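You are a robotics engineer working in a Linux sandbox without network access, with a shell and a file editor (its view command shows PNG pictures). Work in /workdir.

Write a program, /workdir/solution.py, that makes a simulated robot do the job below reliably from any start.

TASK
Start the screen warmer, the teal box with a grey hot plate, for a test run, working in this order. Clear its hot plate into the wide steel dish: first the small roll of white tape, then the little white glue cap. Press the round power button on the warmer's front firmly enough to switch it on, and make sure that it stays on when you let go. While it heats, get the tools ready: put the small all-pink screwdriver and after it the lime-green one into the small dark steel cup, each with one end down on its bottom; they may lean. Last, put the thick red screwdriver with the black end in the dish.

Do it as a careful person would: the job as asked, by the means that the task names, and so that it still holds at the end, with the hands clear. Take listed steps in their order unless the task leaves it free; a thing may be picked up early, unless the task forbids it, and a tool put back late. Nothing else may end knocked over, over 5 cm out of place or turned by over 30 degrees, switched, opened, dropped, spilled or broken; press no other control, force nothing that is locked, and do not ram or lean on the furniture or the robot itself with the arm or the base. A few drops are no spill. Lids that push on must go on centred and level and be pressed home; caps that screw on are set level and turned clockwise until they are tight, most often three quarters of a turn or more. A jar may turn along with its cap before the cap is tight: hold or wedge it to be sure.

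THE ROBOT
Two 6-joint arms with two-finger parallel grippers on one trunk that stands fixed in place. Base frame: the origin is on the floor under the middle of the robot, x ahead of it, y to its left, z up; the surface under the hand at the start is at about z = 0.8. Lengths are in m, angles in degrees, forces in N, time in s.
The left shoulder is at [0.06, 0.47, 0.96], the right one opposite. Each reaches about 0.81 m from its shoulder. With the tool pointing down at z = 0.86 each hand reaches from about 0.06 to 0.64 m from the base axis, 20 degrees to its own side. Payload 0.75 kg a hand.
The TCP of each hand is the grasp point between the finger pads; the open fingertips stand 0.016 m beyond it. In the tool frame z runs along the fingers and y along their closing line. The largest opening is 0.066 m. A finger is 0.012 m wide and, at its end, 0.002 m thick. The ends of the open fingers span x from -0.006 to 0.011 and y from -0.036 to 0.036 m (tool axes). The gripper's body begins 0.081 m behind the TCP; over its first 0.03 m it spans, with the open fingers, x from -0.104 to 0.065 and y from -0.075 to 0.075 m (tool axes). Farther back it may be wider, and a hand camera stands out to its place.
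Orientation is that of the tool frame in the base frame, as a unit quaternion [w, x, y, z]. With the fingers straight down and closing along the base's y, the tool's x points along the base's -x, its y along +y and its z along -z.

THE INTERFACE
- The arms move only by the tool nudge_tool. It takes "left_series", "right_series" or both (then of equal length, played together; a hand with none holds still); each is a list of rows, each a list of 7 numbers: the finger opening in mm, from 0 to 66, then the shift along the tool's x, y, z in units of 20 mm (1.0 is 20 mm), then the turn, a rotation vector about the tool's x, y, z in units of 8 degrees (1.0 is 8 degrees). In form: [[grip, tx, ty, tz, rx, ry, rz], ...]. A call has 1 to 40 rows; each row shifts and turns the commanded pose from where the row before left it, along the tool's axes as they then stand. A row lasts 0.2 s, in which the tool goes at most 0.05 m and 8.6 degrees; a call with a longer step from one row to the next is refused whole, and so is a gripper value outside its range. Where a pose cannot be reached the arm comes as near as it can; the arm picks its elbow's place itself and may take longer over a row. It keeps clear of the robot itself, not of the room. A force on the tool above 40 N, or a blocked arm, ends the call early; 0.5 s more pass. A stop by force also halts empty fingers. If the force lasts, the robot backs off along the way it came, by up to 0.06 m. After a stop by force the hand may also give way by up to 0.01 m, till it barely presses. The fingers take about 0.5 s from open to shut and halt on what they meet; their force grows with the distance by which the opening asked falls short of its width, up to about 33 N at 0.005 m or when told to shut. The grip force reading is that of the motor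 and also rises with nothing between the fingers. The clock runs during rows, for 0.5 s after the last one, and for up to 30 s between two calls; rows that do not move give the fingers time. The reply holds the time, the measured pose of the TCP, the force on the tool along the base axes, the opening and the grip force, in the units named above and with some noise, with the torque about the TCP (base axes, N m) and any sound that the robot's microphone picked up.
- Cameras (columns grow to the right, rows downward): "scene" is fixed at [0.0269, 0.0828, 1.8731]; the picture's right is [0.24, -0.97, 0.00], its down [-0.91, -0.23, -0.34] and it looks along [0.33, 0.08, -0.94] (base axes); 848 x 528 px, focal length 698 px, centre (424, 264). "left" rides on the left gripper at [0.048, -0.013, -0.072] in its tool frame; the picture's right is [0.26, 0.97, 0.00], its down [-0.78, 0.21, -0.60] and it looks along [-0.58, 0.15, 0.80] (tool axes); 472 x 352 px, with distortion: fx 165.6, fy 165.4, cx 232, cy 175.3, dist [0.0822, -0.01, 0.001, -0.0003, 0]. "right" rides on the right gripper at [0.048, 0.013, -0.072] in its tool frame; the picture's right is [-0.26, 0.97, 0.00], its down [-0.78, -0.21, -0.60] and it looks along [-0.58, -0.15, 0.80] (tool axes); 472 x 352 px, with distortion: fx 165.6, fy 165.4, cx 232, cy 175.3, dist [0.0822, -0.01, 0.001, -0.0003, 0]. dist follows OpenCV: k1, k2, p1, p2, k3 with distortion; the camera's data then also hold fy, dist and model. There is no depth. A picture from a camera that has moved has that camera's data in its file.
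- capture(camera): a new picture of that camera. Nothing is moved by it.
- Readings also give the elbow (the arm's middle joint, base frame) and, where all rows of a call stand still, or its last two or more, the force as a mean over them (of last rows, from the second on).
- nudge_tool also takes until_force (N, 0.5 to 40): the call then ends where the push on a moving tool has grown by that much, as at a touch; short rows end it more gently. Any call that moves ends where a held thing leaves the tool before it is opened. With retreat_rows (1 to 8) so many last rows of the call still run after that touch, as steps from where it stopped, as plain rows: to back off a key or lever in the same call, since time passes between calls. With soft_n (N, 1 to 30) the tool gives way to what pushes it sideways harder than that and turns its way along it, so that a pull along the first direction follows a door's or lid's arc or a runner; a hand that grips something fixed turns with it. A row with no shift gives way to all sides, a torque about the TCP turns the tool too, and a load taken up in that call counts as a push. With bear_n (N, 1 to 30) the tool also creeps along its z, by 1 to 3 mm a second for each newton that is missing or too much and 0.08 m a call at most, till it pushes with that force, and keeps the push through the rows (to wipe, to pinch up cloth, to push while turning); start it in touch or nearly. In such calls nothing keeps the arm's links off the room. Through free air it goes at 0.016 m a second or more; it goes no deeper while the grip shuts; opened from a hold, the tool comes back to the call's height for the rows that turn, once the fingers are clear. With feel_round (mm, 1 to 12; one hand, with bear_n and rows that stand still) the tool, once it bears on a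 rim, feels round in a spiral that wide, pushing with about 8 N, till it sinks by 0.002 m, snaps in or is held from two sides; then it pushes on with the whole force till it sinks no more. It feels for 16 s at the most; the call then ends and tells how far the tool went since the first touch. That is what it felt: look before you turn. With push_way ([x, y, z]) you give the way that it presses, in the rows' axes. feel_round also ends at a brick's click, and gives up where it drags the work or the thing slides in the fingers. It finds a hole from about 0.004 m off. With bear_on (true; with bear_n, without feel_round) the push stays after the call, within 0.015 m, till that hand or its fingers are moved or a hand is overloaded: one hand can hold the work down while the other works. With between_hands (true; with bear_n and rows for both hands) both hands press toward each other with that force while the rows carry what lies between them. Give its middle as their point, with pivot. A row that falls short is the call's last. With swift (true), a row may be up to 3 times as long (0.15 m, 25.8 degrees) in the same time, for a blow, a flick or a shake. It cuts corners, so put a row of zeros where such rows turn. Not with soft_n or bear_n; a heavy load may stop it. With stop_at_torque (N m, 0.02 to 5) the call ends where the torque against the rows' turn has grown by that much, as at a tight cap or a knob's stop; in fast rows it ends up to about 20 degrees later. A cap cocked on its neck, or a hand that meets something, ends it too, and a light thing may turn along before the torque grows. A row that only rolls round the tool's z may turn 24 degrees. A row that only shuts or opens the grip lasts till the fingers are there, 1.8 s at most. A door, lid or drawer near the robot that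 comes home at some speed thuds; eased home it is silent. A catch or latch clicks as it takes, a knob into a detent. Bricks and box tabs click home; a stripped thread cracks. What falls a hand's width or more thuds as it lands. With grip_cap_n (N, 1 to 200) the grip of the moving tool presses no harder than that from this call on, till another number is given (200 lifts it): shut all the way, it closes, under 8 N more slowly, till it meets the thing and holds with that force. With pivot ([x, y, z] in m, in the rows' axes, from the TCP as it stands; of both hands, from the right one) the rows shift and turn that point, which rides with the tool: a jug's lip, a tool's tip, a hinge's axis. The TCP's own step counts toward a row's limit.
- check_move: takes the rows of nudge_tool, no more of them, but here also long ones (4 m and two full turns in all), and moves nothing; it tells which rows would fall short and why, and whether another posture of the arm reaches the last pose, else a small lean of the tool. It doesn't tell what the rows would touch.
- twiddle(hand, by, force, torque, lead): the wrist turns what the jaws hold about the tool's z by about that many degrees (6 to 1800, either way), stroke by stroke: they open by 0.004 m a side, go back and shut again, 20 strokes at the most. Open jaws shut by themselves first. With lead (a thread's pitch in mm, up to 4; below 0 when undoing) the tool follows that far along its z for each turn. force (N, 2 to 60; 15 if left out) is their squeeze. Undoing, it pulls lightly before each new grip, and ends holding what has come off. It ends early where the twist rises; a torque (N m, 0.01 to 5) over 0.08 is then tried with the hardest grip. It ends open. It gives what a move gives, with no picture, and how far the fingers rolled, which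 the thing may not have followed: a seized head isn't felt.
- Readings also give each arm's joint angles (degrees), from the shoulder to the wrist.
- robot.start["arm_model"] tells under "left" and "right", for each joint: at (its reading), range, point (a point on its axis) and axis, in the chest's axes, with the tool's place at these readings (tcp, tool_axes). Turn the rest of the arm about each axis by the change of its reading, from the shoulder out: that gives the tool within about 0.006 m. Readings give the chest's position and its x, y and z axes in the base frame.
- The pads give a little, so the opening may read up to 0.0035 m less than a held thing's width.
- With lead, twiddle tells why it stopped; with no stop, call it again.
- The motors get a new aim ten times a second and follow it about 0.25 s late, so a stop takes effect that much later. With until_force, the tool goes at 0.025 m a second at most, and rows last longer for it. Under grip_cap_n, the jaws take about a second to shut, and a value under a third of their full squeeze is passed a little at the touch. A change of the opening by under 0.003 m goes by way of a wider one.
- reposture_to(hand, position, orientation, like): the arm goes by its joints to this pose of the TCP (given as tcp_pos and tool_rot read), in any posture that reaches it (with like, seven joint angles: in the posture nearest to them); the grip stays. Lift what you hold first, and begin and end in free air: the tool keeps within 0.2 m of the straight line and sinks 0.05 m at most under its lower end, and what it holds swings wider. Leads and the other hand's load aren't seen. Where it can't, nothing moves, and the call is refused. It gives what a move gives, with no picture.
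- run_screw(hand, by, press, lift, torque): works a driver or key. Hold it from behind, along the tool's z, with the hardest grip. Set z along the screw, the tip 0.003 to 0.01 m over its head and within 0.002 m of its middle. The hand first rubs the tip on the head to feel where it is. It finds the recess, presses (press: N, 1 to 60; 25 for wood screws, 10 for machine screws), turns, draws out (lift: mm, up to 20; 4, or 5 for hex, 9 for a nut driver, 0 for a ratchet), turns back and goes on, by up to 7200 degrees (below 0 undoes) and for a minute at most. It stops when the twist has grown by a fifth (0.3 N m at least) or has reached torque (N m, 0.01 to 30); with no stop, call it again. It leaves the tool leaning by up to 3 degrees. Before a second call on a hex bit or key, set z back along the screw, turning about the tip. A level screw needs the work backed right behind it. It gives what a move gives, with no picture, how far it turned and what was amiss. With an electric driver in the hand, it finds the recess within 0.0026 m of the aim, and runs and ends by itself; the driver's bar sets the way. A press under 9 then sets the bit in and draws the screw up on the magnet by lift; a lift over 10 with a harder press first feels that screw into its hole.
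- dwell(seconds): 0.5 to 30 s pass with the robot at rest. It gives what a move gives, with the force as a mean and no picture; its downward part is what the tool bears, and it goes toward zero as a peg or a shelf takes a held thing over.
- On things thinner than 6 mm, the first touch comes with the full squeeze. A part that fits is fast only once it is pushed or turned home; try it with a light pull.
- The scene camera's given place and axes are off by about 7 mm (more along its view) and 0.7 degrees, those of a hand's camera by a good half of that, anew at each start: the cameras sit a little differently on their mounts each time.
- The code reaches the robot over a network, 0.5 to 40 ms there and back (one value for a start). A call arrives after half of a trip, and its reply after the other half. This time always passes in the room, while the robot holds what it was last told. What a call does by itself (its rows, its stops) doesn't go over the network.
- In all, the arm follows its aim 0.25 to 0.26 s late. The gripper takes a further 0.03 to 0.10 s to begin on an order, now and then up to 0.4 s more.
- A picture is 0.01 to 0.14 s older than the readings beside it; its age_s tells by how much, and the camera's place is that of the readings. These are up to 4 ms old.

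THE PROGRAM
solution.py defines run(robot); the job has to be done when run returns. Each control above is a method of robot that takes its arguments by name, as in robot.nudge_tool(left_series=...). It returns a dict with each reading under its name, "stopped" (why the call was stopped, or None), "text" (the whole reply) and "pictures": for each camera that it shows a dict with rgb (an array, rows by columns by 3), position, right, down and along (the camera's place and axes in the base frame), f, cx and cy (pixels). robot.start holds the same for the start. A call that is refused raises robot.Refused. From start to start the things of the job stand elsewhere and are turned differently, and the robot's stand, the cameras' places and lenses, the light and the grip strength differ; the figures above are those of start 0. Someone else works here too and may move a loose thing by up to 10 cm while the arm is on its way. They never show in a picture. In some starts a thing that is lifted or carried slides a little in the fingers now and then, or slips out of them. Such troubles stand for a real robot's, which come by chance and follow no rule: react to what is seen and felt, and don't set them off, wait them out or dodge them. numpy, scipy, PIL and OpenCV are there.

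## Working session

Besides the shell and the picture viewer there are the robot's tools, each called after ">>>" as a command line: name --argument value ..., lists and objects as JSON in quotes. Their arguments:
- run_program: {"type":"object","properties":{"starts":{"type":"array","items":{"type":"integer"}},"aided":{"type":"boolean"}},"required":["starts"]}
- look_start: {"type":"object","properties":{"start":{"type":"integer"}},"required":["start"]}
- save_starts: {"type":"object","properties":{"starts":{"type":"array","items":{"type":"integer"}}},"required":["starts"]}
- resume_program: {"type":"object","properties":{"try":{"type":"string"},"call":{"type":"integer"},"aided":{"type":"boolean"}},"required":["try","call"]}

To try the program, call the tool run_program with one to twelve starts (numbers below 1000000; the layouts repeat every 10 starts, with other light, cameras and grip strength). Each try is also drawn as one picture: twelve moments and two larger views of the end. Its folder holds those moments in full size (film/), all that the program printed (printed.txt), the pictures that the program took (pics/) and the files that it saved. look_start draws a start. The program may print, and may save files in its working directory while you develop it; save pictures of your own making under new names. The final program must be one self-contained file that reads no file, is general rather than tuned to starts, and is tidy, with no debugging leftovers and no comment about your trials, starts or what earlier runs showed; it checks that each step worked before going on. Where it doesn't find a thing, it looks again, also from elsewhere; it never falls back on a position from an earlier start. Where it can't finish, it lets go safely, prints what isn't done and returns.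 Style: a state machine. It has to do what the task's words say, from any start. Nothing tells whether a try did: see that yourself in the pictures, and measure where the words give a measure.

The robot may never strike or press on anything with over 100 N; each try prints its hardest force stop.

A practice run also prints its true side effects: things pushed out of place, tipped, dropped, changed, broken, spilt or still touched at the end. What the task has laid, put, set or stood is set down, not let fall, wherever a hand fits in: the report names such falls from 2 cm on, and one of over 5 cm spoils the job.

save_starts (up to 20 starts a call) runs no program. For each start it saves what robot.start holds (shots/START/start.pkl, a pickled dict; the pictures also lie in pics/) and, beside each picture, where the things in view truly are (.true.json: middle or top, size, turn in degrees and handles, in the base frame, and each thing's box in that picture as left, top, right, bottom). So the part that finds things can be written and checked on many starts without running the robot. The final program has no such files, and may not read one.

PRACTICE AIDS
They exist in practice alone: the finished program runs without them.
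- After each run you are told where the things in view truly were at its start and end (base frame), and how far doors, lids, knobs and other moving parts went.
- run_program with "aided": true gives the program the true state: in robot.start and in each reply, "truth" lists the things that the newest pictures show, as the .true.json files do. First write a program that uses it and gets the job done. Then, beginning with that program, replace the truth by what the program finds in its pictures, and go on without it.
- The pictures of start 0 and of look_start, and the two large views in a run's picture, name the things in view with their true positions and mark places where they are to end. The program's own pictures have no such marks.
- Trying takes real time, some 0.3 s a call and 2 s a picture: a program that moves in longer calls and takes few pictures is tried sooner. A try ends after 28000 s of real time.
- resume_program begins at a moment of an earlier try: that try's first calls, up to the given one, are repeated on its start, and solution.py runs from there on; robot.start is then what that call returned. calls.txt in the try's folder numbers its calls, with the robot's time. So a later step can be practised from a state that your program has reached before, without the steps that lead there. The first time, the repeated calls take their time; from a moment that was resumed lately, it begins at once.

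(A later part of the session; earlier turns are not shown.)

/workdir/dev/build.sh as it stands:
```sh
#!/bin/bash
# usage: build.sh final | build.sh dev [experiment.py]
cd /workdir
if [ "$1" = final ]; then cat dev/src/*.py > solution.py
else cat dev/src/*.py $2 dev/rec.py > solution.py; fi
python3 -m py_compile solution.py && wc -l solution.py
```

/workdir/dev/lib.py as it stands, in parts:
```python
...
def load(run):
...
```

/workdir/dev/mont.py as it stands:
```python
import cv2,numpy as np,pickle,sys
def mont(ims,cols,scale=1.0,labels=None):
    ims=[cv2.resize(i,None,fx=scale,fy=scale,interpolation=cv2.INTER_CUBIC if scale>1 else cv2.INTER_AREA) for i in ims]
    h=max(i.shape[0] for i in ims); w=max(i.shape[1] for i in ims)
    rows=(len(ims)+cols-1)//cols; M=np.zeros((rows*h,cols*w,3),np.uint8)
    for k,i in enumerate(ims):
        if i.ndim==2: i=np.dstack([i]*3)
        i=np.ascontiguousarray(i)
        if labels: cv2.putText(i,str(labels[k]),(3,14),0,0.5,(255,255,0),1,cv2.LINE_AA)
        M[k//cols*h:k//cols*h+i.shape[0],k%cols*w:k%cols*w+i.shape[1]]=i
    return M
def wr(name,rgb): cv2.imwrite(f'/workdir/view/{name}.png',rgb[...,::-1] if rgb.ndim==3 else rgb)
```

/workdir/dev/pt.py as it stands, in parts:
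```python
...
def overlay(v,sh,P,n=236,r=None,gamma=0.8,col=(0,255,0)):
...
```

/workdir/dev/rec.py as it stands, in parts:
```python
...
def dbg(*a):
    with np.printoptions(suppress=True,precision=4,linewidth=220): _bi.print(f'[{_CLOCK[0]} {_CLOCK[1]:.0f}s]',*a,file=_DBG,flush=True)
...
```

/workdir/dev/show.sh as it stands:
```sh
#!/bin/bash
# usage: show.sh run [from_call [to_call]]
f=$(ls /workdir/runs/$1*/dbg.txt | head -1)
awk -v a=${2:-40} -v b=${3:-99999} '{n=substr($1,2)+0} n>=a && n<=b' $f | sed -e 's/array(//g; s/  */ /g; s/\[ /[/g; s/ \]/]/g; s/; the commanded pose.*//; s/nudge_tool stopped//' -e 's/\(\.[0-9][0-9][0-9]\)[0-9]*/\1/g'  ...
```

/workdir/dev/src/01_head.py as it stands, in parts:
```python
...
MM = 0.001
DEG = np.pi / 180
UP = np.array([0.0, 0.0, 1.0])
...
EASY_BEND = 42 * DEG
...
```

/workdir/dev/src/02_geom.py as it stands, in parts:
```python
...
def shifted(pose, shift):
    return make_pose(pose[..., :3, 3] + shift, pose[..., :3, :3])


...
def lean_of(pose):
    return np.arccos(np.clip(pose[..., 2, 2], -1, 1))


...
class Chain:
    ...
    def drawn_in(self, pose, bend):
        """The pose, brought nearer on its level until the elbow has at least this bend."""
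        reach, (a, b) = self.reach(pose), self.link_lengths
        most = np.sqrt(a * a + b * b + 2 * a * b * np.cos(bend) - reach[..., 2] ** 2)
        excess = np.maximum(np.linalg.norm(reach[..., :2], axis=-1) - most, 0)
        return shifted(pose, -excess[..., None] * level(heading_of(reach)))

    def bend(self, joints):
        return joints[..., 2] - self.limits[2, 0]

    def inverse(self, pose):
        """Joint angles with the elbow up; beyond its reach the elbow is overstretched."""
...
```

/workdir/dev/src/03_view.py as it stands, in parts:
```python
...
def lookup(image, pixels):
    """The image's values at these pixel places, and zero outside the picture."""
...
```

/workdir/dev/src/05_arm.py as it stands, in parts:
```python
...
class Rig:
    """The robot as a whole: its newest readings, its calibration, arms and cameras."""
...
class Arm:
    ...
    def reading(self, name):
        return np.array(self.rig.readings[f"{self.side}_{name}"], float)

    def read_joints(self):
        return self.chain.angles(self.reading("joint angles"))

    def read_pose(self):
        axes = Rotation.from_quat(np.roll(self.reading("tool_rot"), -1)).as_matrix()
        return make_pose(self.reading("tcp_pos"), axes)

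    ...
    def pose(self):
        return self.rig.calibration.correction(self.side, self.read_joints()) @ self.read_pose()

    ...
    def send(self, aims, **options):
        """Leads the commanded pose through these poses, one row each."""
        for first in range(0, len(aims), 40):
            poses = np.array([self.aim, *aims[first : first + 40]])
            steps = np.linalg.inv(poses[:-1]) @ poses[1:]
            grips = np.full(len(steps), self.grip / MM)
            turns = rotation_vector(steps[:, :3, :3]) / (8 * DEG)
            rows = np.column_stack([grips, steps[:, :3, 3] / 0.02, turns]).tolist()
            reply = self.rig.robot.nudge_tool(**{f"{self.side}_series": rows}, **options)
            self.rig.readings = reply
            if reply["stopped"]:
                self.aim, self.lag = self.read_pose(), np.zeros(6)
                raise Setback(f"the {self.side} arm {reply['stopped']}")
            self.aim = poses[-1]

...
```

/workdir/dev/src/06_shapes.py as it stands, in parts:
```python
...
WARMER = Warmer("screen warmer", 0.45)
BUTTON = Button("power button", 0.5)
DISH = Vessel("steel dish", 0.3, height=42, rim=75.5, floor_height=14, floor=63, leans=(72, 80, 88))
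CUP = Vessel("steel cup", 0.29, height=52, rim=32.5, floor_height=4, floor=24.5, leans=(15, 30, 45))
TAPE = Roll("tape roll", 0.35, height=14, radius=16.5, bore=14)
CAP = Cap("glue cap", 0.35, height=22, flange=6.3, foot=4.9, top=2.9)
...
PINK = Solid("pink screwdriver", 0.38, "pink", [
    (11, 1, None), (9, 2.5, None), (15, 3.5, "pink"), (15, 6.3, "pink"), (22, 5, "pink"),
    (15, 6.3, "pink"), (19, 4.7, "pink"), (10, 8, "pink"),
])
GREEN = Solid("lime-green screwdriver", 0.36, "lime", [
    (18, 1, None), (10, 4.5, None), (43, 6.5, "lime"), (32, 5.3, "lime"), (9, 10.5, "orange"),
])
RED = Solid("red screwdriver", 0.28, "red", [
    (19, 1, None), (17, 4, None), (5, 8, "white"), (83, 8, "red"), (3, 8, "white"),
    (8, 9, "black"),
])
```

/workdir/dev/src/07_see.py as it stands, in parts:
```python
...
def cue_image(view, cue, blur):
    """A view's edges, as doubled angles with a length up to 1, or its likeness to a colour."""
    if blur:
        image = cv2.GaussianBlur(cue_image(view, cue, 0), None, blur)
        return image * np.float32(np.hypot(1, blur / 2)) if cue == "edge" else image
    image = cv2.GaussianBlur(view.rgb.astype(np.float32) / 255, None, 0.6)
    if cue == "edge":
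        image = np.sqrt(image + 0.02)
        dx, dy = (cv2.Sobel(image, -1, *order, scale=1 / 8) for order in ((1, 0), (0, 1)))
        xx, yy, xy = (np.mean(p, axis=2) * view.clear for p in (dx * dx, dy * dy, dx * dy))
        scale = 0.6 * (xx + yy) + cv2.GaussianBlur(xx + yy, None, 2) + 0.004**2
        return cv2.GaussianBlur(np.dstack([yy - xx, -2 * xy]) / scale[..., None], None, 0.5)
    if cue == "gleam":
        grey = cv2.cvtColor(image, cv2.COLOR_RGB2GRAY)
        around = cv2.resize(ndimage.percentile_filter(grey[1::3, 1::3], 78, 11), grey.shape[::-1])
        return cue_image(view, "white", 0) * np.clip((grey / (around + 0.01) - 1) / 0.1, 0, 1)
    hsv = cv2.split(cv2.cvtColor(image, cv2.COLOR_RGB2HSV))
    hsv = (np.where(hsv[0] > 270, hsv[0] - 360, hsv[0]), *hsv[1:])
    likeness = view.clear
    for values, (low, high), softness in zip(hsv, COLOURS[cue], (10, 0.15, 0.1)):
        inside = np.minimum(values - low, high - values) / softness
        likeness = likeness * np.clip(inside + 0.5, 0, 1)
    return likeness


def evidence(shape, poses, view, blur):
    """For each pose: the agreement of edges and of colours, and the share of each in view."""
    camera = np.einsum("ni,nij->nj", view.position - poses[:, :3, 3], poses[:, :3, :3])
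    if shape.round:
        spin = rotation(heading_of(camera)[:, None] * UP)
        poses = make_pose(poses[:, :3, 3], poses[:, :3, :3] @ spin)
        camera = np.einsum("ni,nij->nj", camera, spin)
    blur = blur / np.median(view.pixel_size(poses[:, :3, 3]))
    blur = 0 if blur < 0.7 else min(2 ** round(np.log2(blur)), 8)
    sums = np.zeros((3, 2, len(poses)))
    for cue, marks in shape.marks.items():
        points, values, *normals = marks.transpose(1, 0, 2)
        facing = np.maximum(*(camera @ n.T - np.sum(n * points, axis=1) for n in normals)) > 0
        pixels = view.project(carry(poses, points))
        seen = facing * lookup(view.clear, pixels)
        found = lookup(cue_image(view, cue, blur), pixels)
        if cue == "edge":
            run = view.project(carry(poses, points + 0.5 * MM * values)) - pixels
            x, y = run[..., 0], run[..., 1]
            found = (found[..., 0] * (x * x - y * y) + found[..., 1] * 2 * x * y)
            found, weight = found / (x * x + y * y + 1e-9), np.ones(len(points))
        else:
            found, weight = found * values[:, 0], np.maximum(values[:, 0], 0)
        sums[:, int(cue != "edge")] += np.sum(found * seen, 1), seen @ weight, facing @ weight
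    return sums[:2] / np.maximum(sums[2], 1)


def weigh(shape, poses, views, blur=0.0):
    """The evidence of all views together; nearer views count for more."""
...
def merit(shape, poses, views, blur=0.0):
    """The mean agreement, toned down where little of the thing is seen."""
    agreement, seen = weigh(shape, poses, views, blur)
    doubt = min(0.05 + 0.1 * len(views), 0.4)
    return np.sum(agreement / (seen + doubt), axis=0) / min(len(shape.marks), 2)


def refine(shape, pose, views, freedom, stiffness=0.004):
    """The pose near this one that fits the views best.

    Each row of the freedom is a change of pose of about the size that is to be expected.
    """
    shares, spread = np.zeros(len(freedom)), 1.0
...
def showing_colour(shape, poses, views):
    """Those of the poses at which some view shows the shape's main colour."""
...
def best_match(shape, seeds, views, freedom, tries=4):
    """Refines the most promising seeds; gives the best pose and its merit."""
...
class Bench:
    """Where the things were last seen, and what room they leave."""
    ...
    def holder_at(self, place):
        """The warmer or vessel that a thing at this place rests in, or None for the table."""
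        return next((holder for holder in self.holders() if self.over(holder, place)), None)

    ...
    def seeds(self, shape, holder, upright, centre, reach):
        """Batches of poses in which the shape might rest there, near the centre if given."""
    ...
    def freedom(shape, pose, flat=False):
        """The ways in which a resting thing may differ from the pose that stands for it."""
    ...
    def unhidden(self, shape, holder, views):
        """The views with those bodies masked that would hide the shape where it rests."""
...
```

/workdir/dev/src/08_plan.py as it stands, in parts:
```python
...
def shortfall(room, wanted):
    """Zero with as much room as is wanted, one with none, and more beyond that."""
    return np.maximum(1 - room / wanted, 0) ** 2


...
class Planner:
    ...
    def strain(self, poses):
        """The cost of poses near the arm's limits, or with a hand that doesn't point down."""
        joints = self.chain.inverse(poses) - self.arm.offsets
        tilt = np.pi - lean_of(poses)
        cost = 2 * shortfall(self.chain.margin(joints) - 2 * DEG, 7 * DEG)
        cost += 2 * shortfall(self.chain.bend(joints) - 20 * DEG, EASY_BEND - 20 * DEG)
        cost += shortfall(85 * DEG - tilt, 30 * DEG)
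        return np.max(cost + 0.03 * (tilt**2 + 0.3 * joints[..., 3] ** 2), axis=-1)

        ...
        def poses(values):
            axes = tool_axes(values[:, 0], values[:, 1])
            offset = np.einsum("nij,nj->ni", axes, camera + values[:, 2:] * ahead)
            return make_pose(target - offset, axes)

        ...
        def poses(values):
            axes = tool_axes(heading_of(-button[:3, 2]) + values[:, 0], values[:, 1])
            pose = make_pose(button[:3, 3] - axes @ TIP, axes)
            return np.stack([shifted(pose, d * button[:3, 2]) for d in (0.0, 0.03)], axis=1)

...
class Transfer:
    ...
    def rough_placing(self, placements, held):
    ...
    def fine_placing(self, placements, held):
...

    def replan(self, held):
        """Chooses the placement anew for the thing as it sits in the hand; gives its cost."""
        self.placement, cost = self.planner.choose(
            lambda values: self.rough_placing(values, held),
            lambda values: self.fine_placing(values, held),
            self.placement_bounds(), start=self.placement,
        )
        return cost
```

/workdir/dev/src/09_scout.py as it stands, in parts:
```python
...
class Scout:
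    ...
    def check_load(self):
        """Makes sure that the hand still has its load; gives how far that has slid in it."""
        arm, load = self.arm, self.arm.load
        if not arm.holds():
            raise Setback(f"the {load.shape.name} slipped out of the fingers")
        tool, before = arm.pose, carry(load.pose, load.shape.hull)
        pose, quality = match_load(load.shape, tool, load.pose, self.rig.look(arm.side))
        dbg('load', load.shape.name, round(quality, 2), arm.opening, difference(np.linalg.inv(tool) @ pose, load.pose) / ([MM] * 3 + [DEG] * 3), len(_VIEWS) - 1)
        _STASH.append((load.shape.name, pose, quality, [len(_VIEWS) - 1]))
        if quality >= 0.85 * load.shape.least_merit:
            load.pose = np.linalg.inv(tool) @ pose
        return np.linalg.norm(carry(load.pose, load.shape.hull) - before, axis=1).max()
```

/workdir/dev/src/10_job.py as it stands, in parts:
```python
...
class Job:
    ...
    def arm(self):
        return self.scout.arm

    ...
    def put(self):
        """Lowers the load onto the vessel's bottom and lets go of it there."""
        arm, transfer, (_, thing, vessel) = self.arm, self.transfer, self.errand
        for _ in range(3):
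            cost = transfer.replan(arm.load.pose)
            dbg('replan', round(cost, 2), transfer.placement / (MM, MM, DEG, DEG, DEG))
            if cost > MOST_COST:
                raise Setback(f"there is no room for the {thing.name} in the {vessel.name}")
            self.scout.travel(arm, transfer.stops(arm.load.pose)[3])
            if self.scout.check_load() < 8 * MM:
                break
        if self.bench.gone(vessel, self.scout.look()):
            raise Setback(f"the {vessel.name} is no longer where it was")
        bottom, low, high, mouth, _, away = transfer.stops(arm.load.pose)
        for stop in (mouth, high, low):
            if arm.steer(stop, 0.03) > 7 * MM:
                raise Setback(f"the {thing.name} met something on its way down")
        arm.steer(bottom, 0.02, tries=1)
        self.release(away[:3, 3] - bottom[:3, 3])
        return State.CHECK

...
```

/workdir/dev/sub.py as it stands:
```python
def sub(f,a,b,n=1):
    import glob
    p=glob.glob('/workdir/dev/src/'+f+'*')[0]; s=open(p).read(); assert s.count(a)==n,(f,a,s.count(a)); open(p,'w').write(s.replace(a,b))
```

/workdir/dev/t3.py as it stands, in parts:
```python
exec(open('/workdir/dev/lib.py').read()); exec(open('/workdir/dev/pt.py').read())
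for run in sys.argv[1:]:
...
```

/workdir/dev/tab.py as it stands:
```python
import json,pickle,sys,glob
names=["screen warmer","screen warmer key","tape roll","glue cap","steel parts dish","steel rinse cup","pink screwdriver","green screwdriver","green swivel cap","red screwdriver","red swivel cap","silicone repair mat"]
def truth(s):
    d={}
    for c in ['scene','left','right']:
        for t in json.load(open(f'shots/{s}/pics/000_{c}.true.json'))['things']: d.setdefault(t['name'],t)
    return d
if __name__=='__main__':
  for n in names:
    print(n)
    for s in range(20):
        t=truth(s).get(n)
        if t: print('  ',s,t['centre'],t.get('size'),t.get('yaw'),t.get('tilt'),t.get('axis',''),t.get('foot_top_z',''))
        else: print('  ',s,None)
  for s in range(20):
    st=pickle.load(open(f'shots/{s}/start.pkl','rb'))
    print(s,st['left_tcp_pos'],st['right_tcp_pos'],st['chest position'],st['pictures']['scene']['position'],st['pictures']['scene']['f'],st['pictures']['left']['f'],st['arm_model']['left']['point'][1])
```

```bash
cd /workdir; dev/show.sh 010_start2 0 6; dev/show.sh 010_start2 85 135 'moved|viewpoint|gone|NEXT| 0.0 None|push' | cut -c1-140; echo; dev/show.sh 010_start3 85 165 'viewpoint|gone|NEXT| 0.0 None|push|match|in place' | cut -c1-140
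```

```text
[0 0s] ===== SURVEY tape roll
[1 2s] unbent [64.7 55.6 0. 1.9 0.1 124.3 64.6] [64.656 28.838 0. 53.233 0.107 98.610 64.520] [-0.015 -0.033 -0.006 0.018 -0.008 -0.]
[2 10s] STOPPED  in row 34 (right hand): the arm was blocked
[2 10s] SETBACK the right arm stopped in row 34 (right hand): the arm was blocked
[2 10s] ===== RECOVER tape roll
[92 228s] match steel dish on None 0.56 ([0.595, -0.020, 0.821]), [0., 0., 1.])) [32, 33, 34]
[92 228s] in place steel dish 0.56 [0.164 -0.805 0.224]
[92 228s] match tape roll on steel dish 0.48 ([0.598, -0.008, 0.821]), [0., 0., 1.])) [32, 33]
[92 228s] CHECK tape roll True True
[93 228s] ===== FIND glue cap
[98 241s] match glue cap on screen warmer 0.42 ([0.357, 0.578, 0.895]), [0., 0., 1.])) [36, 37, 38]
[98 241s] in place glue cap 0.42 [-0.499 0.361 0.443]
[98 241s] ===== PICK glue cap
[98 241s] plans [1.2 1.93]
[98 241s] grasp [3.403 40.426 -143.093] place [-17.046 32.059 -59.02 0. 0.]
[102 262s] step [0.135 0.311 0.764] [3.5 0.4 5.8]
[103 262s] follow glue cap 0.25 [0.561 -1.286 0.] [39]
[103 262s] SETBACK the glue cap is no longer where it was
[103 262s] ===== RECOVER glue cap
[109 269s] ===== FIND glue cap
[116 281s] match glue cap on screen warmer 0.42 ([0.357, 0.578, 0.896]), [0., 0., 1.])) [41, 42, 43]
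[116 281s] ===== PICK glue cap
[116 281s] plans [1.2 1.93]
[116 281s] grasp [3.403 40.426 -143.093] place [-17.046 32.059 -59.02 0. 0.]
[120 301s] follow glue cap 0.46 [1.027 -0.952 0.] [44]
[121 303s] step [1.273 -0.642 1.097] [17.8 9.7 -1.8]
[122 303s] follow glue cap 0.66 [0.482 0.361 0.] [45]
[123 304s] step [-0.669 0.215 0.214] [17.2 8.5 -3.2]
[124 306s] step [0.618 0.003 0.284] [16. 8.8 -3.8]
[126 309s] gripped 0.011 0.012 12.8
[127 311s] ===== CARRY glue cap
[128 311s] load glue cap 0.34 0.011 [-0.294 -0.029 -0.399 -0.026 -11.300 -0.380] 46
[132 321s] follow steel dish 0.64 [-0.012 0.536 0.] [47]
[132 321s] ===== PUT glue cap
[132 321s] replan 3.01 [-29.366 34.592 -48.985 0. 0.]
[134 328s] load glue cap 0.14 0.011 [-3.655 0.032 -1.992 0. 1.924 0.198] 49

[85 208s] moved left [0.506 0.000 0.923] [0.758 -4.330 2.674 -0.655 -0.412 0.303]
[87 208s] CHECK tape roll True True
[88 208s] ===== FIND glue cap
[89 217s] moved left [0.356 0.576 0.965] [-1.992 0.949 -4.512 0.331 0.813 -0.085]
[91 221s] moved left [0.362 0.571 0.964] [-1.710 1.488 0.786 0.250 0.332 0.159]
[93 221s] ===== PICK glue cap
[93 221s] plans [1.44 1.99]
[93 221s] grasp [3.955 50.379 72.403] place [31.067 19.162 -36.430 0. 0.]
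[94 232s] moved left [0.347 0.530 0.944] [-0.185 -0.963 -3.446 -0.010 0.226 0.026]
[97 236s] step [-0.364 0.207 0.807] [2.3 2.1 4.8]
[98 236s] follow glue cap 0.57 [-0.152 -1.791 0.] [39]
[99 239s] step [1.261 0.212 0.337] [1.1 -2.3 6.9]
[100 239s] follow glue cap 0.63 [0.079 0.040 0.] [40]
[101 241s] step [-0.511 -0.010 1.628] [-1.3 -2.9 6.]
[102 242s] step [-0.362 1.036 -0.687] [2.8 -2.2 6.2]
[104 245s] gripped 0.011 0.012 14.5
[105 247s] ===== CARRY glue cap
[106 247s] load glue cap 0.17 0.011 [-2.603 0.613 1.913 0. -7.242 -0.446] 41
[107 252s] moved left [0.511 0.038 0.914] [-0.086 -0.903 4.025 -1.112 -0.257 -0.279]
[109 252s] follow steel dish 0.63 [-0.188 0.481 0.] [42]
[109 252s] ===== PUT glue cap
[109 252s] replan 1.22 [31.338 18.352 -37.565 0. 0.]
[110 259s] moved left [0.624 -0.000 0.892] [-0.851 -1.833 3.735 -0.123 -0.606 -0.061]
[111 259s] load glue cap 0.32 0.011 [-1.656 0.282 -0.337 0. -7.065 -0.127] 44
[113 262s] step [-3.510 2.437 -8.062] [-1. 0.6 4.2]
[114 263s] step [1.630 -0.830 9.764] [6.8 -4.1 -5.6]
[115 264s] step [-0.037 -0.404 2.985] [0. -0.2 -6.9]
[116 266s] step [1.556 -0.091 -8.743] [18.9 -15.9 -1.4]
[117 267s] step [0.195 -1.878 -0.419] [-15.3 12.4 3.3]
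[118 269s] step [0.649 -0.511 1.825] [7.3 -6.9 5.4]
[119 270s] step [-0.256 0.360 -1.159] [-27. 23.4 1.1]
[120 272s] step [0.586 0.389 -0.428] [-10.9 9.1 6.2]
[123 276s] STOPPED  in row 4 (left hand): the force on the tool passed its limit at 40 N (the readings are from after the stop)
[123 276s] SETBACK the left arm stopped in row 4 (left hand): the force on the tool passed its limit at 40 N (the readings are from after th
[123 276s] ===== RECOVER glue cap
[127 281s] STOPPED  in row 3 (left hand): the force on the tool passed its limit at 40 N (the readings are from after the stop)
[127 281s] SETBACK the left arm stopped in row 3 (left hand): the force on the tool passed its limit at 40 N (the readings are from after th
[127 281s] ===== RECOVER glue cap
[132 287s] STOPPED  in row 2 (left hand): the force on the tool passed its limit at 40 N (the readings are from after the stop)
[132 287s] SETBACK the left arm stopped in row 2 (left hand): the force on the tool passed its limit at 40 N (the readings are from after th
[132 287s] ===== RECOVER glue cap
[138 294s] ===== FIND glue cap
[139 301s] moved left [0.599 0.059 0.888] [-0.435 1.294 0.808 0.068 -0.052 0.326]
[144 315s] moved left [0.560 0.019 0.890] [0.874 -3.476 -0.882 -0.562 0.215 -0.199]
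[146 315s] ===== CHECK glue cap
[148 328s] moved left [0.579 0.067 0.918] [0.045 0.695 1.636 0.331 -0.25 0.368]
[151 340s] moved left [0.505 0.000 0.923] [-1.356 2.511 -11.079 1.505 1.350 -0.393]
[153 340s] CHECK tape roll True True
[153 340s] CHECK glue cap True True
[154 340s] ===== PRESS power button
[155 351s] moved left [0.277 0.647 0.916] [-3.261 1.544 5.685 1.773 1.457 0.802]
[157 354s] moved left [0.276 0.594 0.907] [-1.754 1.086 -0.090 0.118 0.367 -0.178]
[158 354s] button 0.693 [0.317 0.567 0.838] [54, 55]
[158 354s] display [6. 8. 12. 29.] 55
[159 358s] moved left [0.277 0.567 0.850] [-5.380 0.953 0.350 1.064 1.349 1.068]
[162 365s] step [-0.874 0.651 -2.208] [-4. 0.2 -13.8]
[163 366s] step [0.587 -0.331 -0.62] [-2.2 -6.2 1.2]
[164 367s] step [-0.644 0.353 -1.385] [-4.8 -9.1 6.9]
```

```bash
cd /workdir && python3 - <<'E'
exec(open('/workdir/dev/lib.py').read()); exec(open('/workdir/dev/pt.py').read())
d,vs,rig=load('010_start2'); print(d['calls'][0][1]); print(d['calls'][0][2]['text'][:400])
ims=[]
for run in ('010_start2','010_start3','010_start4','010_start5'):
    d,vs,rig=load(run)
    for n,p,q,i in d['stash']:
        if n==CAP.name and len(i)==1 and p is not None:
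            im=overlay(vs[i[0]],CAP,p,n=200,r=0.022,gamma=1); cv2.putText(im,f'{run[-1]}:{i[0]} {q:.2f}',(5,15),0,.5,(255,255,0)); ims.append(im)
wr('a',mont(ims,6))
d,vs,rig=load('010_start3')
for i,(n,k,r) in enumerate(d['calls']):
    if 110<=i+1<=135 and 'left_force' in r and n=='nudge_tool':
        rig.readings=r; a=rig.arms['left']; print(i+1,a.pose[:3,3],round(180-lean_of(a.pose)/DEG),'bend',round(a.chain.bend(a.read_joints())/DEG),r['left_force'],r['left_opening'])
E
```

```text
{'hand': 'right', 'position': [0.26989022318034517, -0.025594093134025688, 1.0358], 'orientation': [-0.003, -0.001, 1.0, -0.005], 'like': [64.65642320041894, 28.8385932708526, 0.0, 53.232989822752785, 0.10720866621707503, 98.61050077359756, 64.52044606438125]}
clock: 1.6
left_tcp_pos: [0.2858, 0.339, 1.1571]
left_tool_rot: [-0.003, 0.0, 1.0, 0.003]
left_force: [1.7, -0.9, 1.7]
left_wrist_torque: [0.12, 0.04, 0.05]
left_opening: 0.066
left_grip_force: 0.0
left_joint angles: [30.2, -15.5, 0.0, 87.7, -0.1, 108.3, 30.1]
left_elbow: [0.04, 0.4819, 1.2651]
right_tcp_pos: [0.2854, 0.0076, 1.0421]
right_tool_rot: [-0.007, -0.001, 1.0, -0.014]
right_force: [7.4,
110 [0.6252 0.0009 0.8891] 50 bend 30 [-24.2, 22.0, 1.8] 0.0115
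113 [ 0.6283 -0.004   0.9001] 45 bend 4 [-1.0, 0.6, 4.2] 0.0115
114 [ 0.6231 -0.0007  0.8823] 42 bend 9 [6.8, -4.1, -5.6] 0.0115
115 [ 0.6248 -0.0011  0.8891] 43 bend 8 [0.0, -0.2, -6.9] 0.0115
116 [ 0.6232 -0.0015  0.8796] 44 bend 16 [18.9, -15.9, -1.4] 0.0115
117 [0.6245 0.0003 0.8713] 43 bend 15 [-15.3, 12.4, 3.3] 0.0115
118 [ 0.6241 -0.001   0.8505] 43 bend 17 [7.3, -6.9, 5.4] 0.0115
119 [ 0.625  -0.0019  0.8535] 43 bend 15 [-27.0, 23.4, 1.1] 0.0115
120 [ 0.6242 -0.0019  0.8395] 43 bend 17 [-10.9, 9.1, 6.2] 0.0115
121 [ 0.625  -0.0025  0.8401] 43 bend 16 [-20.4, 16.9, -0.9] 0.0115
122 [ 0.625  -0.0027  0.8404] 43 bend 16 [-4.2, 4.5, -0.9] 0.0206
123 [ 0.6218 -0.0003  0.844 ] 43 bend 19 [-24.8, 20.6, 1.1] 0.0206
125 [0.6221 0.     0.8444] 43 bend 20 [6.8, -6.2, -1.2] 0.0206
126 [0.6222 0.0002 0.8445] 43 bend 20 [15.3, -12.4, -0.9] 0.0206
127 [0.6196 0.0015 0.8535] 43 bend 22 [-27.4, 23.2, 2.4] 0.0206
129 [0.6203 0.0017 0.8537] 43 bend 22 [-19.2, 17.1, -0.6] 0.0206
130 [0.6204 0.0015 0.8541] 43 bend 22 [-16.7, 14.6, -0.8] 0.0206
131 [0.6165 0.0043 0.8612] 43 bend 25 [28.4, -25.0, -6.5] 0.0206
132 [0.6149 0.0052 0.8628] 43 bend 26 [-22.0, 17.8, -1.3] 0.0206
134 [0.6154 0.0055 0.8633] 43 bend 26 [6.8, -6.7, -2.4] 0.0206
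135 [0.6155 0.0053 0.8635] 43 bend 26 [6.7, -5.4, -2.1] 0.0206
```

View /workdir/view/a.png

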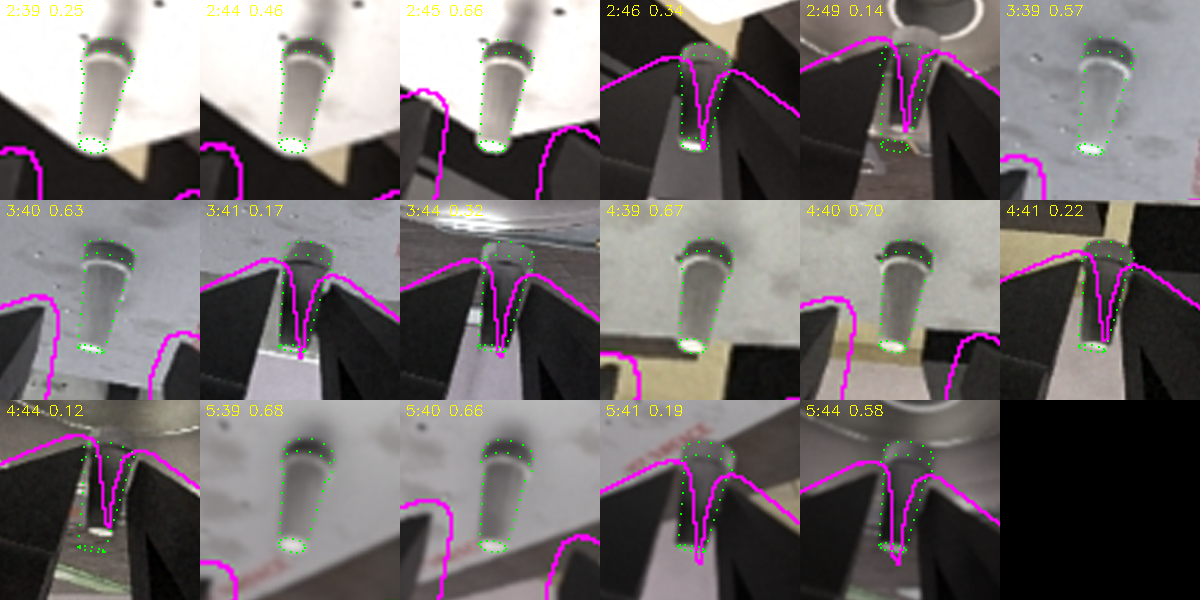

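```bash
cd /workdir && python3 - <<'E'
exec(open('/workdir/dev/sub.py').read())
sub('07','''    if cue == "gleam":
        grey = cv2.cvtColor(image, cv2.COLOR_RGB2GRAY)
        around = cv2.resize(ndimage.percentile_filter(grey[1::3, 1::3], 78, 11), grey.shape[::-1])
        return cue_image(view, "white", 0) * np.clip((grey / (around + 0.01) - 1) / 0.1, 0, 1)
''','''    grey = cv2.cvtColor(image, cv2.COLOR_RGB2GRAY)
    if cue == "around":
        return cv2.resize(ndimage.percentile_filter(grey[1::3, 1::3], 78, 11), grey.shape[::-1])
    if cue == "gleam":
        excess = grey / (cue_image(view, "around", 0) + 0.01) - 1
        return cue_image(view, "white", 0) * np.clip(excess / 0.1, 0, 1)
''')
sub('07','''        found = lookup(cue_image(view, cue, blur), pixels)
''','''        found = lookup(cue_image(view, cue, blur), pixels)
        if cue == "gleam":
            # Nothing can outshine a glare, so there the outline has to do.
            seen *= lookup(cue_image(view, "around", 0), pixels) < 0.9
''')
sub('07','''    agreement, seen = weigh(shape, poses, views, blur)
    doubt = min(0.05 + 0.1 * len(views), 0.4)
    return np.sum(agreement / (seen + doubt), axis=0) / min(len(shape.marks), 2)
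''','''    agreement, seen = weigh(shape, poses, views, blur).sum(axis=1)
    doubt = min(0.05 + 0.1 * len(views), 0.4) * min(len(shape.marks), 2)
    return agreement / (seen + doubt)
''')
sub('09','''        tool, before = arm.pose''','''        if load.shape is CAP:
            return 0.0  # The fingers hide too much of it to tell.
        tool, before = arm.pose''')
sub('08','''2 * shortfall(self.chain.bend(joints) - 20 * DEG, EASY_BEND - 20 * DEG)''','''2 * shortfall(self.chain.bend(joints) - 27 * DEG, EASY_BEND - 27 * DEG)''')
sub('08','''    def replan(self, held):''','''    def placing_cost(self, held):
        placement = self.placement[None]
        return (self.rough_placing(placement, held) + self.fine_placing(placement, held))[0]

    def replan(self, held):''')
sub('10','''            if self.scout.check_load() < 8 * MM:
''','''            slid = self.scout.check_load()
            if slid < 8 * MM and transfer.placing_cost(arm.load.pose) < cost + 0.5:
''')
E
cat > dev/t4.py <<'E'
exec(open('/workdir/dev/lib.py').read()); exec(open('/workdir/dev/pt.py').read())
by={s.name:s for s in (WARMER,DISH,CUP,TAPE,CAP,PINK,GREEN,RED)}
want=[globals()[n] for n in sys.argv[1].split(',')]
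for run in sys.argv[2:]:
    d,vs,rig=load(run); b=Bench(); b.first_view=vs[0]; out={s:[] for s in want}
    for name,pose,q,idx in d['stash']:
        if name not in by or pose is None: continue
        sh=by[name]; views=[vs[i] for i in idx]
        held=len(idx)==1 and views[0].camera!='scene' and views[0].readings[views[0].camera+'_grip_force']>3
        if sh in want and q>0 and not held and len(idx)<6 and (q>=sh.least_merit or len(idx)==1):
            h=b.holder_at(pose[:3,3]) if isinstance(sh,Solid) else None
            c=b.unhidden(sh,h,views); P,m=refine(sh,pose,c,b.freedom(sh,pose))
            fs=[]
            for up in ((True,False) if sh in (TAPE,CAP) else (not sh.slender,)):
                s=np.concatenate([showing_colour(sh,x,c) for x in b.seeds(sh,h,up,pose[:3,3],0.13)])
                s=s[np.linalg.norm(s[:,:2,3]-pose[:2,3],axis=1)>max(sh.radius,sh.length/2)*1.7]
                F,f=best_match(sh,s,c,b.freedom); fs.append(f-0.1*(sh in (TAPE,CAP) and not up) if F is not None and np.linalg.norm((F-pose)[:3,3])>0.012 else 0)
            out[sh].append(f"{(h.name[-4:] if h else 'tabl')}{len(idx)} {q*100:.0f}>{m*100:.0f}/{max(fs)*100:.0f}")
        if (q>=sh.least_merit and not held) or q==-1: b.poses[sh]=pose
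    for s in want: print(run,s.name[:4],' | '.join(out[s]))
E
(python3 dev/t4.py TAPE,CAP 009_start0 009_start1 009_start2 > /tmp/o0 & python3 dev/t4.py TAPE,CAP 010_start2 010_start3 010_start4 010_start5 > /tmp/o1; wait); cat /tmp/o0 /tmp/o1 | sort -k2,2 -s
```

```text
009_start0 glue rmer4 35>44/24 | rmer4 45>53/11 | rmer3 40>41/17 | rmer1 68>68/42 | rmer1 62>63/29 | dish2 39>50/33 | dish2 40>51/32
009_start1 glue rmer4 45>45/28 | rmer3 43>56/20 | rmer1 66>66/43 | rmer1 69>70/50 | dish2 41>53/32 | dish2 42>54/33
009_start2 glue rmer4 43>41/27 | rmer3 38>45/14 | rmer1 67>67/44 | rmer1 68>69/42 | dish2 40>52/29 | dish2 39>50/31
010_start2 glue rmer4 46>43/28 | rmer3 42>53/25 | rmer1 25>40/43 | rmer3 42>54/22 | rmer1 46>40/23 | rmer1 66>68/41 | dish2 39>50/31 | dish2 40>51/31
010_start3 glue rmer4 46>45/27 | rmer3 41>52/18 | rmer1 57>58/42 | rmer1 63>66/58 | dish3 45>55/40 | dish2 46>58/30 | dish2 53>54/47
010_start4 glue rmer4 50>47/26 | rmer3 42>54/18 | rmer1 67>68/37 | rmer1 70>72/41 | dish2 40>51/29 | dish2 42>46/52
010_start5 glue rmer4 49>46/25 | rmer3 42>42/17 | rmer1 68>68/44 | rmer1 66>66/53 | dish2 40>52/34 | dish2 41>53/37
009_start0 tape rmer4 53>53/7 | rmer3 40>47/7 | rmer1 62>64/16 | rmer1 61>63/15 | dish2 43>55/14 | dish2 46>58/14 | dish2 42>55/15
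009_start1 tape rmer4 59>59/8 | rmer3 41>45/8 | rmer1 70>70/16 | rmer1 73>73/16 | dish2 47>60/13 | dish2 46>59/14 | dish2 46>59/16
009_start2 tape rmer4 61>61/8 | rmer3 41>48/9 | rmer1 70>70/19 | rmer1 74>74/18 | dish2 48>61/13 | dish2 46>59/13 | dish2 45>57/13
010_start2 tape rmer4 59>59/7 | rmer3 40>49/9 | rmer1 70>70/19 | rmer1 72>73/17 | dish2 48>60/14 | dish2 46>59/12 | dish2 48>57/14
010_start3 tape rmer4 62>62/7 | rmer3 44>45/10 | rmer1 67>67/12 | rmer1 66>68/14 | dish2 46>60/10 | dish2 49>62/12 | dish2 48>62/14
010_start4 tape rmer4 63>63/7 | rmer3 45>47/11 | rmer1 71>71/19 | rmer1 74>74/16 | dish2 49>63/12 | dish2 49>62/14 | dish2 48>61/15
010_start5 tape rmer4 54>54/7 | rmer3 42>42/8 | rmer1 66>67/18 | rmer1 66>67/18 | dish2 48>60/12 | dish2 46>59/12 | dish2 45>55/13
```

```bash
cd /workdir && cat > /tmp/t.py <<'E'
exec(open('/workdir/dev/lib.py').read()); exec(open('/workdir/dev/pt.py').read())
by={s.name:s for s in (WARMER,DISH,CUP,TAPE,CAP,PINK,GREEN,RED)}; ims=[]
for run in ('010_start3','010_start4','010_start5'):
    d,vs,rig=load(run); b=Bench(); b.first_view=vs[0]; n=0
    for name,pose,q,idx in d['stash']:
        if name not in by or pose is None: continue
        sh=by[name]; views=[vs[i] for i in idx]
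        if sh is CAP and len(idx)==2 and q>.3:
            h=DISH; c=b.unhidden(sh,h,views); P,m=refine(sh,pose,c,b.freedom(sh,pose)); fs=[]
            for up in (True,False):
                s=np.concatenate([showing_colour(sh,x,c) for x in b.seeds(sh,h,up,pose[:3,3],0.13)]); s=s[np.linalg.norm(s[:,:2,3]-pose[:2,3],axis=1)>0.019]
                F,f=best_match(sh,s,c,b.freedom); fs.append((f-0.1*(not up),F))
            f,F=max(fs,key=lambda x:x[0])
            for X,k in ((P,m),(F,f)):
                print(run,round(k,2),X[:3,3],round(lean_of(X)/DEG),weigh(CAP,X[None],c)[...,0].round(2).tolist())
                for v in c:
                    im=overlay(v,CAP,X,n=170,r=0.03,gamma=1); cv2.putText(im,f'{k:.2f}',(5,15),0,.5,(255,0,0)); ims.append(im)
        if q>=sh.least_merit or q==-1: b.poses[sh]=pose
wr('a',mont(ims,8))
E
python3 /tmp/t.py
```

```text
010_start3 0.58 [ 0.6277 -0.005   0.8255] 0 [[0.91, 0.92], [1.73, 0.92]]
010_start3 0.3 [0.6404 0.0367 0.827 ] 0 [[0.19, 0.99], [1.56, 1.81]]
010_start3 0.54 [ 0.6275 -0.0045  0.8257] 0 [[0.87, 1.15], [1.71, 1.51]]
010_start3 0.47 [ 0.5849 -0.052   0.8272] 0 [[0.21, 1.6], [1.66, 1.66]]
010_start4 0.51 [0.5795 0.0088 0.8233] 0 [[0.72, 0.9], [1.76, 0.91]]
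010_start4 0.29 [0.5363 0.0201 0.8283] 0 [[0.18, 0.8], [1.81, 0.91]]
010_start4 0.46 [ 0.6095 -0.0456  0.8306] 0 [[0.3, 1.57], [1.78, 1.78]]
010_start4 0.52 [0.5793 0.0088 0.8246] 0 [[0.84, 0.84], [1.79, 0.91]]
010_start5 0.52 [0.5789 0.0141 0.8253] 0 [[0.73, 0.88], [1.74, 0.88]]
010_start5 0.34 [ 0.6658 -0.0052  0.8277] 0 [[0.09, 1.28], [1.77, 1.77]]
010_start5 0.53 [0.5787 0.0142 0.826 ] 0 [[0.8, 0.88], [1.78, 0.88]]
010_start5 0.37 [ 0.6061 -0.0746  0.83  ] 0 [[0.21, 1.3], [1.72, 1.72]]
```

View /workdir/view/a.png

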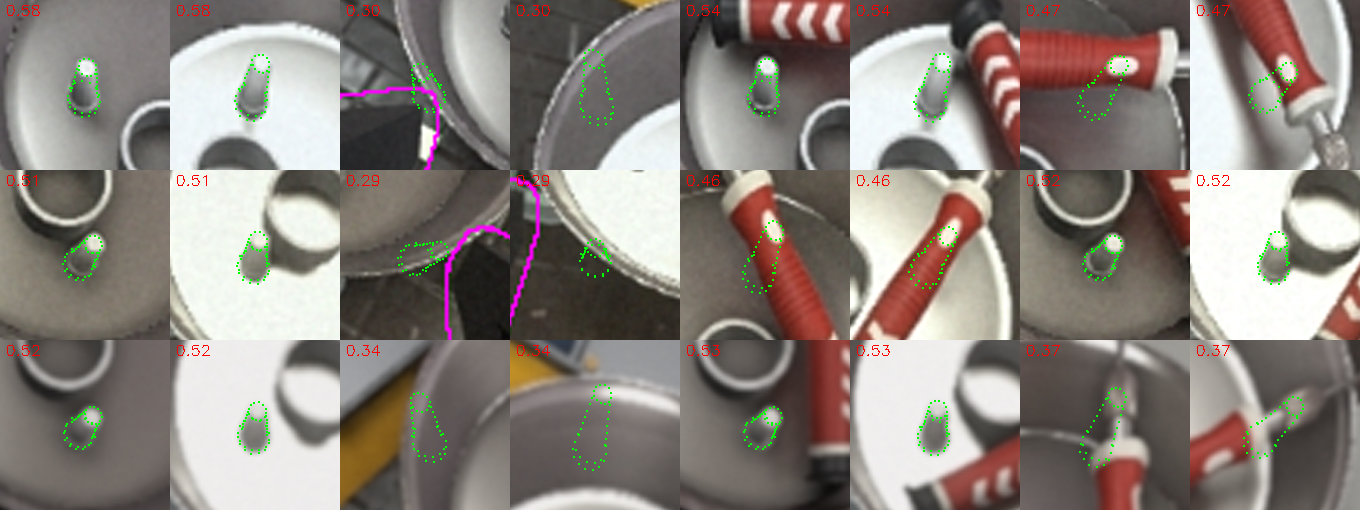

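```bash
cd /workdir && cat > /tmp/t.py <<'E'
exec(open('/workdir/dev/lib.py').read())
by={s.name:s for s in (WARMER,DISH,CUP,TAPE,CAP,PINK,GREEN,RED,BUTTON)}; res=collections.defaultdict(list)
for run in sorted(x.split('/')[-1] for x in glob.glob('/workdir/runs/009*')+glob.glob('/workdir/runs/010*')):
    d,vs,rig=load(run); b=Bench(); b.first_view=vs[0]
    for name,pose,q,idx in d['stash']:
        if pose is None: continue
        sh=by[name]; views=[vs[i] for i in idx]
        held=len(idx)==1 and views[0].camera!='scene' and views[0].readings[views[0].camera+'_grip_force']>3
        if q>=sh.least_merit and not isinstance(sh,Vessel):
            h=b.holder_at(pose[:3,3]) if isinstance(sh,Solid) and not held else None
            c=views if held or sh is BUTTON else b.unhidden(sh,h,views)
            a,s=weigh(sh,pose[None],c)[...,0]; db=min(0.05 + 0.1 * len(c), 0.4)
            res[name,'hand' if held else h.name if h else 'table','scene' if len(idx)==1 and views[0].camera=='scene' else min(len(idx),2)].append((a[0]/(s[0]+db),merit(sh,pose[None],c)[0]))
        if sh is not BUTTON and ((q>=sh.least_merit and not held) or q==-1): b.poses[sh]=pose
for k in sorted(res,key=str):
    r=np.array(res[k]); print(k,len(r),'edge',np.sort(r[:,0])[:3].round(2),np.median(r[:,0]).round(2),'merit',np.sort(r[:,1])[:3].round(2),np.median(r[:,1]).round(2),by[k[0]].least_merit)
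E
python3 /tmp/t.py
```

```text
('glue cap', 'hand', 1) 6 edge [0.28 0.3  0.36] 0.37 merit [0.5  0.5  0.54] 0.55 0.35
('glue cap', 'screen warmer', 1) 14 edge [0.26 0.37 0.44] 0.46 merit [0.4  0.57 0.62] 0.67 0.35
('glue cap', 'screen warmer', 2) 16 edge [0.25 0.27 0.29] 0.37 merit [0.4  0.41 0.42] 0.46 0.35
('glue cap', 'steel dish', 2) 15 edge [0.15 0.34 0.34] 0.37 merit [0.46 0.5  0.5 ] 0.52 0.35
('lime-green screwdriver', 'hand', 1) 14 edge [0.32 0.33 0.35] 0.42 merit [0.57 0.59 0.61] 0.64 0.36
('lime-green screwdriver', 'steel cup', 2) 16 edge [0.24 0.27 0.29] 0.33 merit [0.55 0.56 0.56] 0.6 0.36
('lime-green screwdriver', 'table', 'scene') 7 edge [0.26 0.27 0.36] 0.36 merit [0.49 0.5  0.55] 0.55 0.36
('lime-green screwdriver', 'table', 1) 14 edge [0.44 0.45 0.45] 0.48 merit [0.53 0.55 0.67] 0.69 0.36
('lime-green screwdriver', 'table', 2) 14 edge [0.37 0.38 0.38] 0.4 merit [0.59 0.59 0.59] 0.61 0.36
('pink screwdriver', 'hand', 1) 15 edge [0.31 0.32 0.35] 0.44 merit [0.45 0.49 0.51] 0.64 0.38
('pink screwdriver', 'steel cup', 'scene') 1 edge [0.34] 0.34 merit [0.57] 0.57 0.38
('pink screwdriver', 'steel cup', 2) 21 edge [0.2  0.22 0.22] 0.29 merit [0.4  0.43 0.47] 0.52 0.38
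('pink screwdriver', 'table', 'scene') 7 edge [0.35 0.36 0.38] 0.38 merit [0.54 0.56 0.57] 0.58 0.38
('pink screwdriver', 'table', 1) 14 edge [0.36 0.37 0.38] 0.41 merit [0.61 0.61 0.61] 0.62 0.38
('pink screwdriver', 'table', 2) 16 edge [0.11 0.17 0.36] 0.38 merit [0.28 0.28 0.58] 0.61 0.38
('power button', 'table', 2) 16 edge [0.45 0.48 0.48] 0.5 merit [0.67 0.69 0.69] 0.7 0.5
('red screwdriver', 'hand', 1) 14 edge [0.22 0.25 0.26] 0.41 merit [0.34 0.37 0.43] 0.45 0.28
('red screwdriver', 'steel dish', 2) 7 edge [0.25 0.29 0.3 ] 0.31 merit [0.36 0.4  0.41] 0.42 0.28
('red screwdriver', 'table', 'scene') 7 edge [0.28 0.28 0.28] 0.28 merit [0.38 0.41 0.42] 0.43 0.28
('red screwdriver', 'table', 1) 16 edge [0.37 0.38 0.39] 0.4 merit [0.44 0.45 0.47] 0.51 0.28
('red screwdriver', 'table', 2) 15 edge [0.33 0.33 0.33] 0.34 merit [0.44 0.46 0.46] 0.47 0.28
('screen warmer', 'table', 'scene') 7 edge [0.64 0.65 0.68] 0.7 merit [0.63 0.63 0.71] 0.72 0.45
('screen warmer', 'table', 2) 7 edge [0.66 0.68 0.71] 0.71 merit [0.7  0.72 0.72] 0.73 0.45
('tape roll', 'hand', 1) 13 edge [0.42 0.43 0.47] 0.49 merit [0.39 0.43 0.47] 0.58 0.35
('tape roll', 'screen warmer', 1) 14 edge [0.48 0.5  0.5 ] 0.53 merit [0.61 0.62 0.66] 0.7 0.35
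('tape roll', 'screen warmer', 2) 14 edge [0.46 0.46 0.46] 0.48 merit [0.42 0.45 0.45] 0.51 0.35
('tape roll', 'steel dish', 2) 21 edge [0.48 0.48 0.49] 0.51 merit [0.55 0.55 0.55] 0.59 0.35
```

```bash
cd /workdir && python3 - <<'E'
exec(open('/workdir/dev/sub.py').read())
sub('07','''    """The mean agreement, toned down where little of the thing is seen."""
    agreement, seen = weigh(shape, poses, views, blur).sum(axis=1)
    doubt = min(0.05 + 0.1 * len(views), 0.4) * min(len(shape.marks), 2)
    return agreement / (seen + doubt)
''','''    """The mean agreement, toned down where little of the thing is seen.

    In sharp pictures a colour counts only as far as the outline bears it out.
    """
    agreement, seen = weigh(shape, poses, views, blur)
    seen += min(0.05 + 0.1 * len(views), 0.4)
    outline = agreement[0] / seen[0]
    if len(shape.marks) == 1:
        return outline
    return np.minimum(agreement.sum(axis=0) / seen.sum(axis=0), 1.0 if blur else 2 * outline)
''')
E
(python3 dev/t4.py CAP 009_start0 009_start1 009_start2 > /tmp/o0 & python3 dev/t4.py CAP 010_start2 010_start3 010_start4 010_start5 > /tmp/o1; wait); cat /tmp/o0 /tmp/o1 | sort -k2,2 -s
cat > dev/e4.py <<'E'


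def run(robot):
    rig=Rig(robot); a=rig.arms['right']
    def show(t): dbg(t,a.reading('joint angles'),a.reading('tcp_pos'),rig.readings['stopped'],rig.readings['text'].split('\n')[-1][:300] if 'text' in rig.readings else '')
    for dz,bend in ((0.06,75),(0.0,90)):
        pose=a.chain.drawn_in(shifted(a.read_pose(),dz*UP),bend*DEG)
        like=a.reading("joint angles"); like[a.chain.used]=a.chain.inverse(pose)/DEG
        try:
            rig.readings=robot.reposture_to(hand='right',position=pose[:3,3].tolist(),orientation=a.reading("tool_rot").tolist(),like=like.tolist()); dbg(pose[:3,3],like); show('rep'); dbg(rig.readings['text'][-600:])
        except robot.Refused as e: dbg('refused',e)
E
dev/build.sh dev dev/e4.py
```

```text
009_start0 glue rmer4 35>44/17 | rmer4 45>53/11 | rmer3 40>41/17 | rmer1 68>68/38 | rmer1 62>63/25 | dish2 39>50/27 | dish2 40>51/30
009_start1 glue rmer4 45>45/24 | rmer3 43>56/18 | rmer1 66>66/36 | rmer1 69>70/49 | dish2 41>53/27 | dish2 42>54/24
009_start2 glue rmer4 43>41/19 | rmer3 38>45/14 | rmer1 67>67/30 | rmer1 68>69/37 | dish2 40>52/22 | dish2 39>50/23
010_start2 glue rmer4 46>43/17 | rmer3 42>53/21 | rmer1 25>40/41 | rmer3 42>54/19 | rmer1 46>40/23 | rmer1 66>68/41 | dish2 39>50/27 | dish2 40>51/22
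010_start3 glue rmer4 46>45/19 | rmer3 41>52/17 | rmer1 57>58/37 | rmer1 63>66/58 | dish3 45>55/31 | dish2 46>58/24 | dish2 53>54/33
010_start4 glue rmer4 50>47/20 | rmer3 42>54/17 | rmer1 67>68/31 | rmer1 70>72/41 | dish2 40>51/22 | dish2 42>31/52
010_start5 glue rmer4 49>46/18 | rmer3 42>42/17 | rmer1 68>68/31 | rmer1 66>66/53 | dish2 40>52/24 | dish2 41>53/25
2272 solution.py
```

>>> run_program --starts '[2]' --aided true

```text
start 2: the program ran to its end; ended at 3 s after 2 calls; force stops 0; side effects: none; picture: runs/011_start2/film.png
truly, at the start (base frame, m): tape roll middle [0.425, 0.58, 0.891], turned -90.0 degrees; steel parts dish middle [0.595, -0.019, 0.821], turned -90.0 degrees; glue cap middle [0.355, 0.58, 0.895], turned -90.0 degrees; screen warmer key middle [0.313, 0.57, 0.837], slid to -0.0 (shut 0.0, open 0.002); pink screwdriver middle [0.498, -0.232, 0.806], turned 83.0 degrees; steel rinse cup middle [0.414, 0.087, 0.826], turned -110.0 degrees; green screwdriver middle [0.383, 0.239, 0.807], turned -144.0 degrees; red screwdriver middle [0.499, 0.164, 0.808], turned -104.0 degrees; screen film middle [0.344, -0.078, 0.811], turned -172.0 degrees; opened phone middle [0.344, -0.075, 0.807], turned 8.0 degrees; green swivel cap middle [0.335, 0.204, 0.81], turned to 0.0 degrees (shut 0.0, open 360.0); speaker mesh middle [0.323, -0.188, 0.803], turned -142.0 degrees; silicone repair mat middle [0.378, -0.163, 0.802], turned -90.0 degrees; phone back cover middle [0.48, -0.077, 0.808], turned 94.0 degrees; red swivel cap middle [0.43, 0.18, 0.809], turned to -0.0 degrees (shut 0.0, open 360.0); sim card middle [0.471, -0.163, 0.803], turned -101.0 degrees
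truly, at the end (base frame, m): tape roll middle [0.425, 0.58, 0.891], turned -90.0 degrees; steel parts dish middle [0.595, -0.019, 0.821], turned -90.0 degrees; glue cap middle [0.355, 0.58, 0.895], turned -90.0 degrees; screen warmer key middle [0.313, 0.57, 0.837], slid to -0.0 (shut 0.0, open 0.002); pink screwdriver middle [0.498, -0.232, 0.806], turned 83.0 degrees; steel rinse cup middle [0.414, 0.087, 0.826], turned -110.0 degrees; green screwdriver middle [0.383, 0.239, 0.807], turned -144.0 degrees; red screwdriver middle [0.499, 0.164, 0.808], turned -104.0 degrees; screen film middle [0.344, -0.078, 0.811], turned -172.0 degrees; opened phone middle [0.344, -0.075, 0.807], turned 8.0 degrees; speaker mesh middle [0.323, -0.188, 0.803], turned -142.0 degrees; silicone repair mat middle [0.378, -0.163, 0.802], turned -90.0 degrees; green swivel cap middle [0.335, 0.204, 0.81], turned to 0.0 degrees (shut 0.0, open 360.0); phone back cover middle [0.48, -0.077, 0.808], turned 94.0 degrees; red swivel cap middle [0.43, 0.18, 0.809], turned to -0.0 degrees (shut 0.0, open 360.0); sim card middle [0.471, -0.163, 0.803], turned -101.0 degrees
truly, parts that move: screen warmer key slides from 0 (shut) to 2 (open) mm: -0 at the start, -0 to -0 on the way, -0 at the end; green swivel cap turns from 0 (shut) to 360 (open) degrees: 0 at the start, 0 to 0 on the way, 0 at the end; red swivel cap turns from 0 (shut) to 360 (open) degrees: -0 at the start, -0 to -0 on the way, -0 at the end
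```

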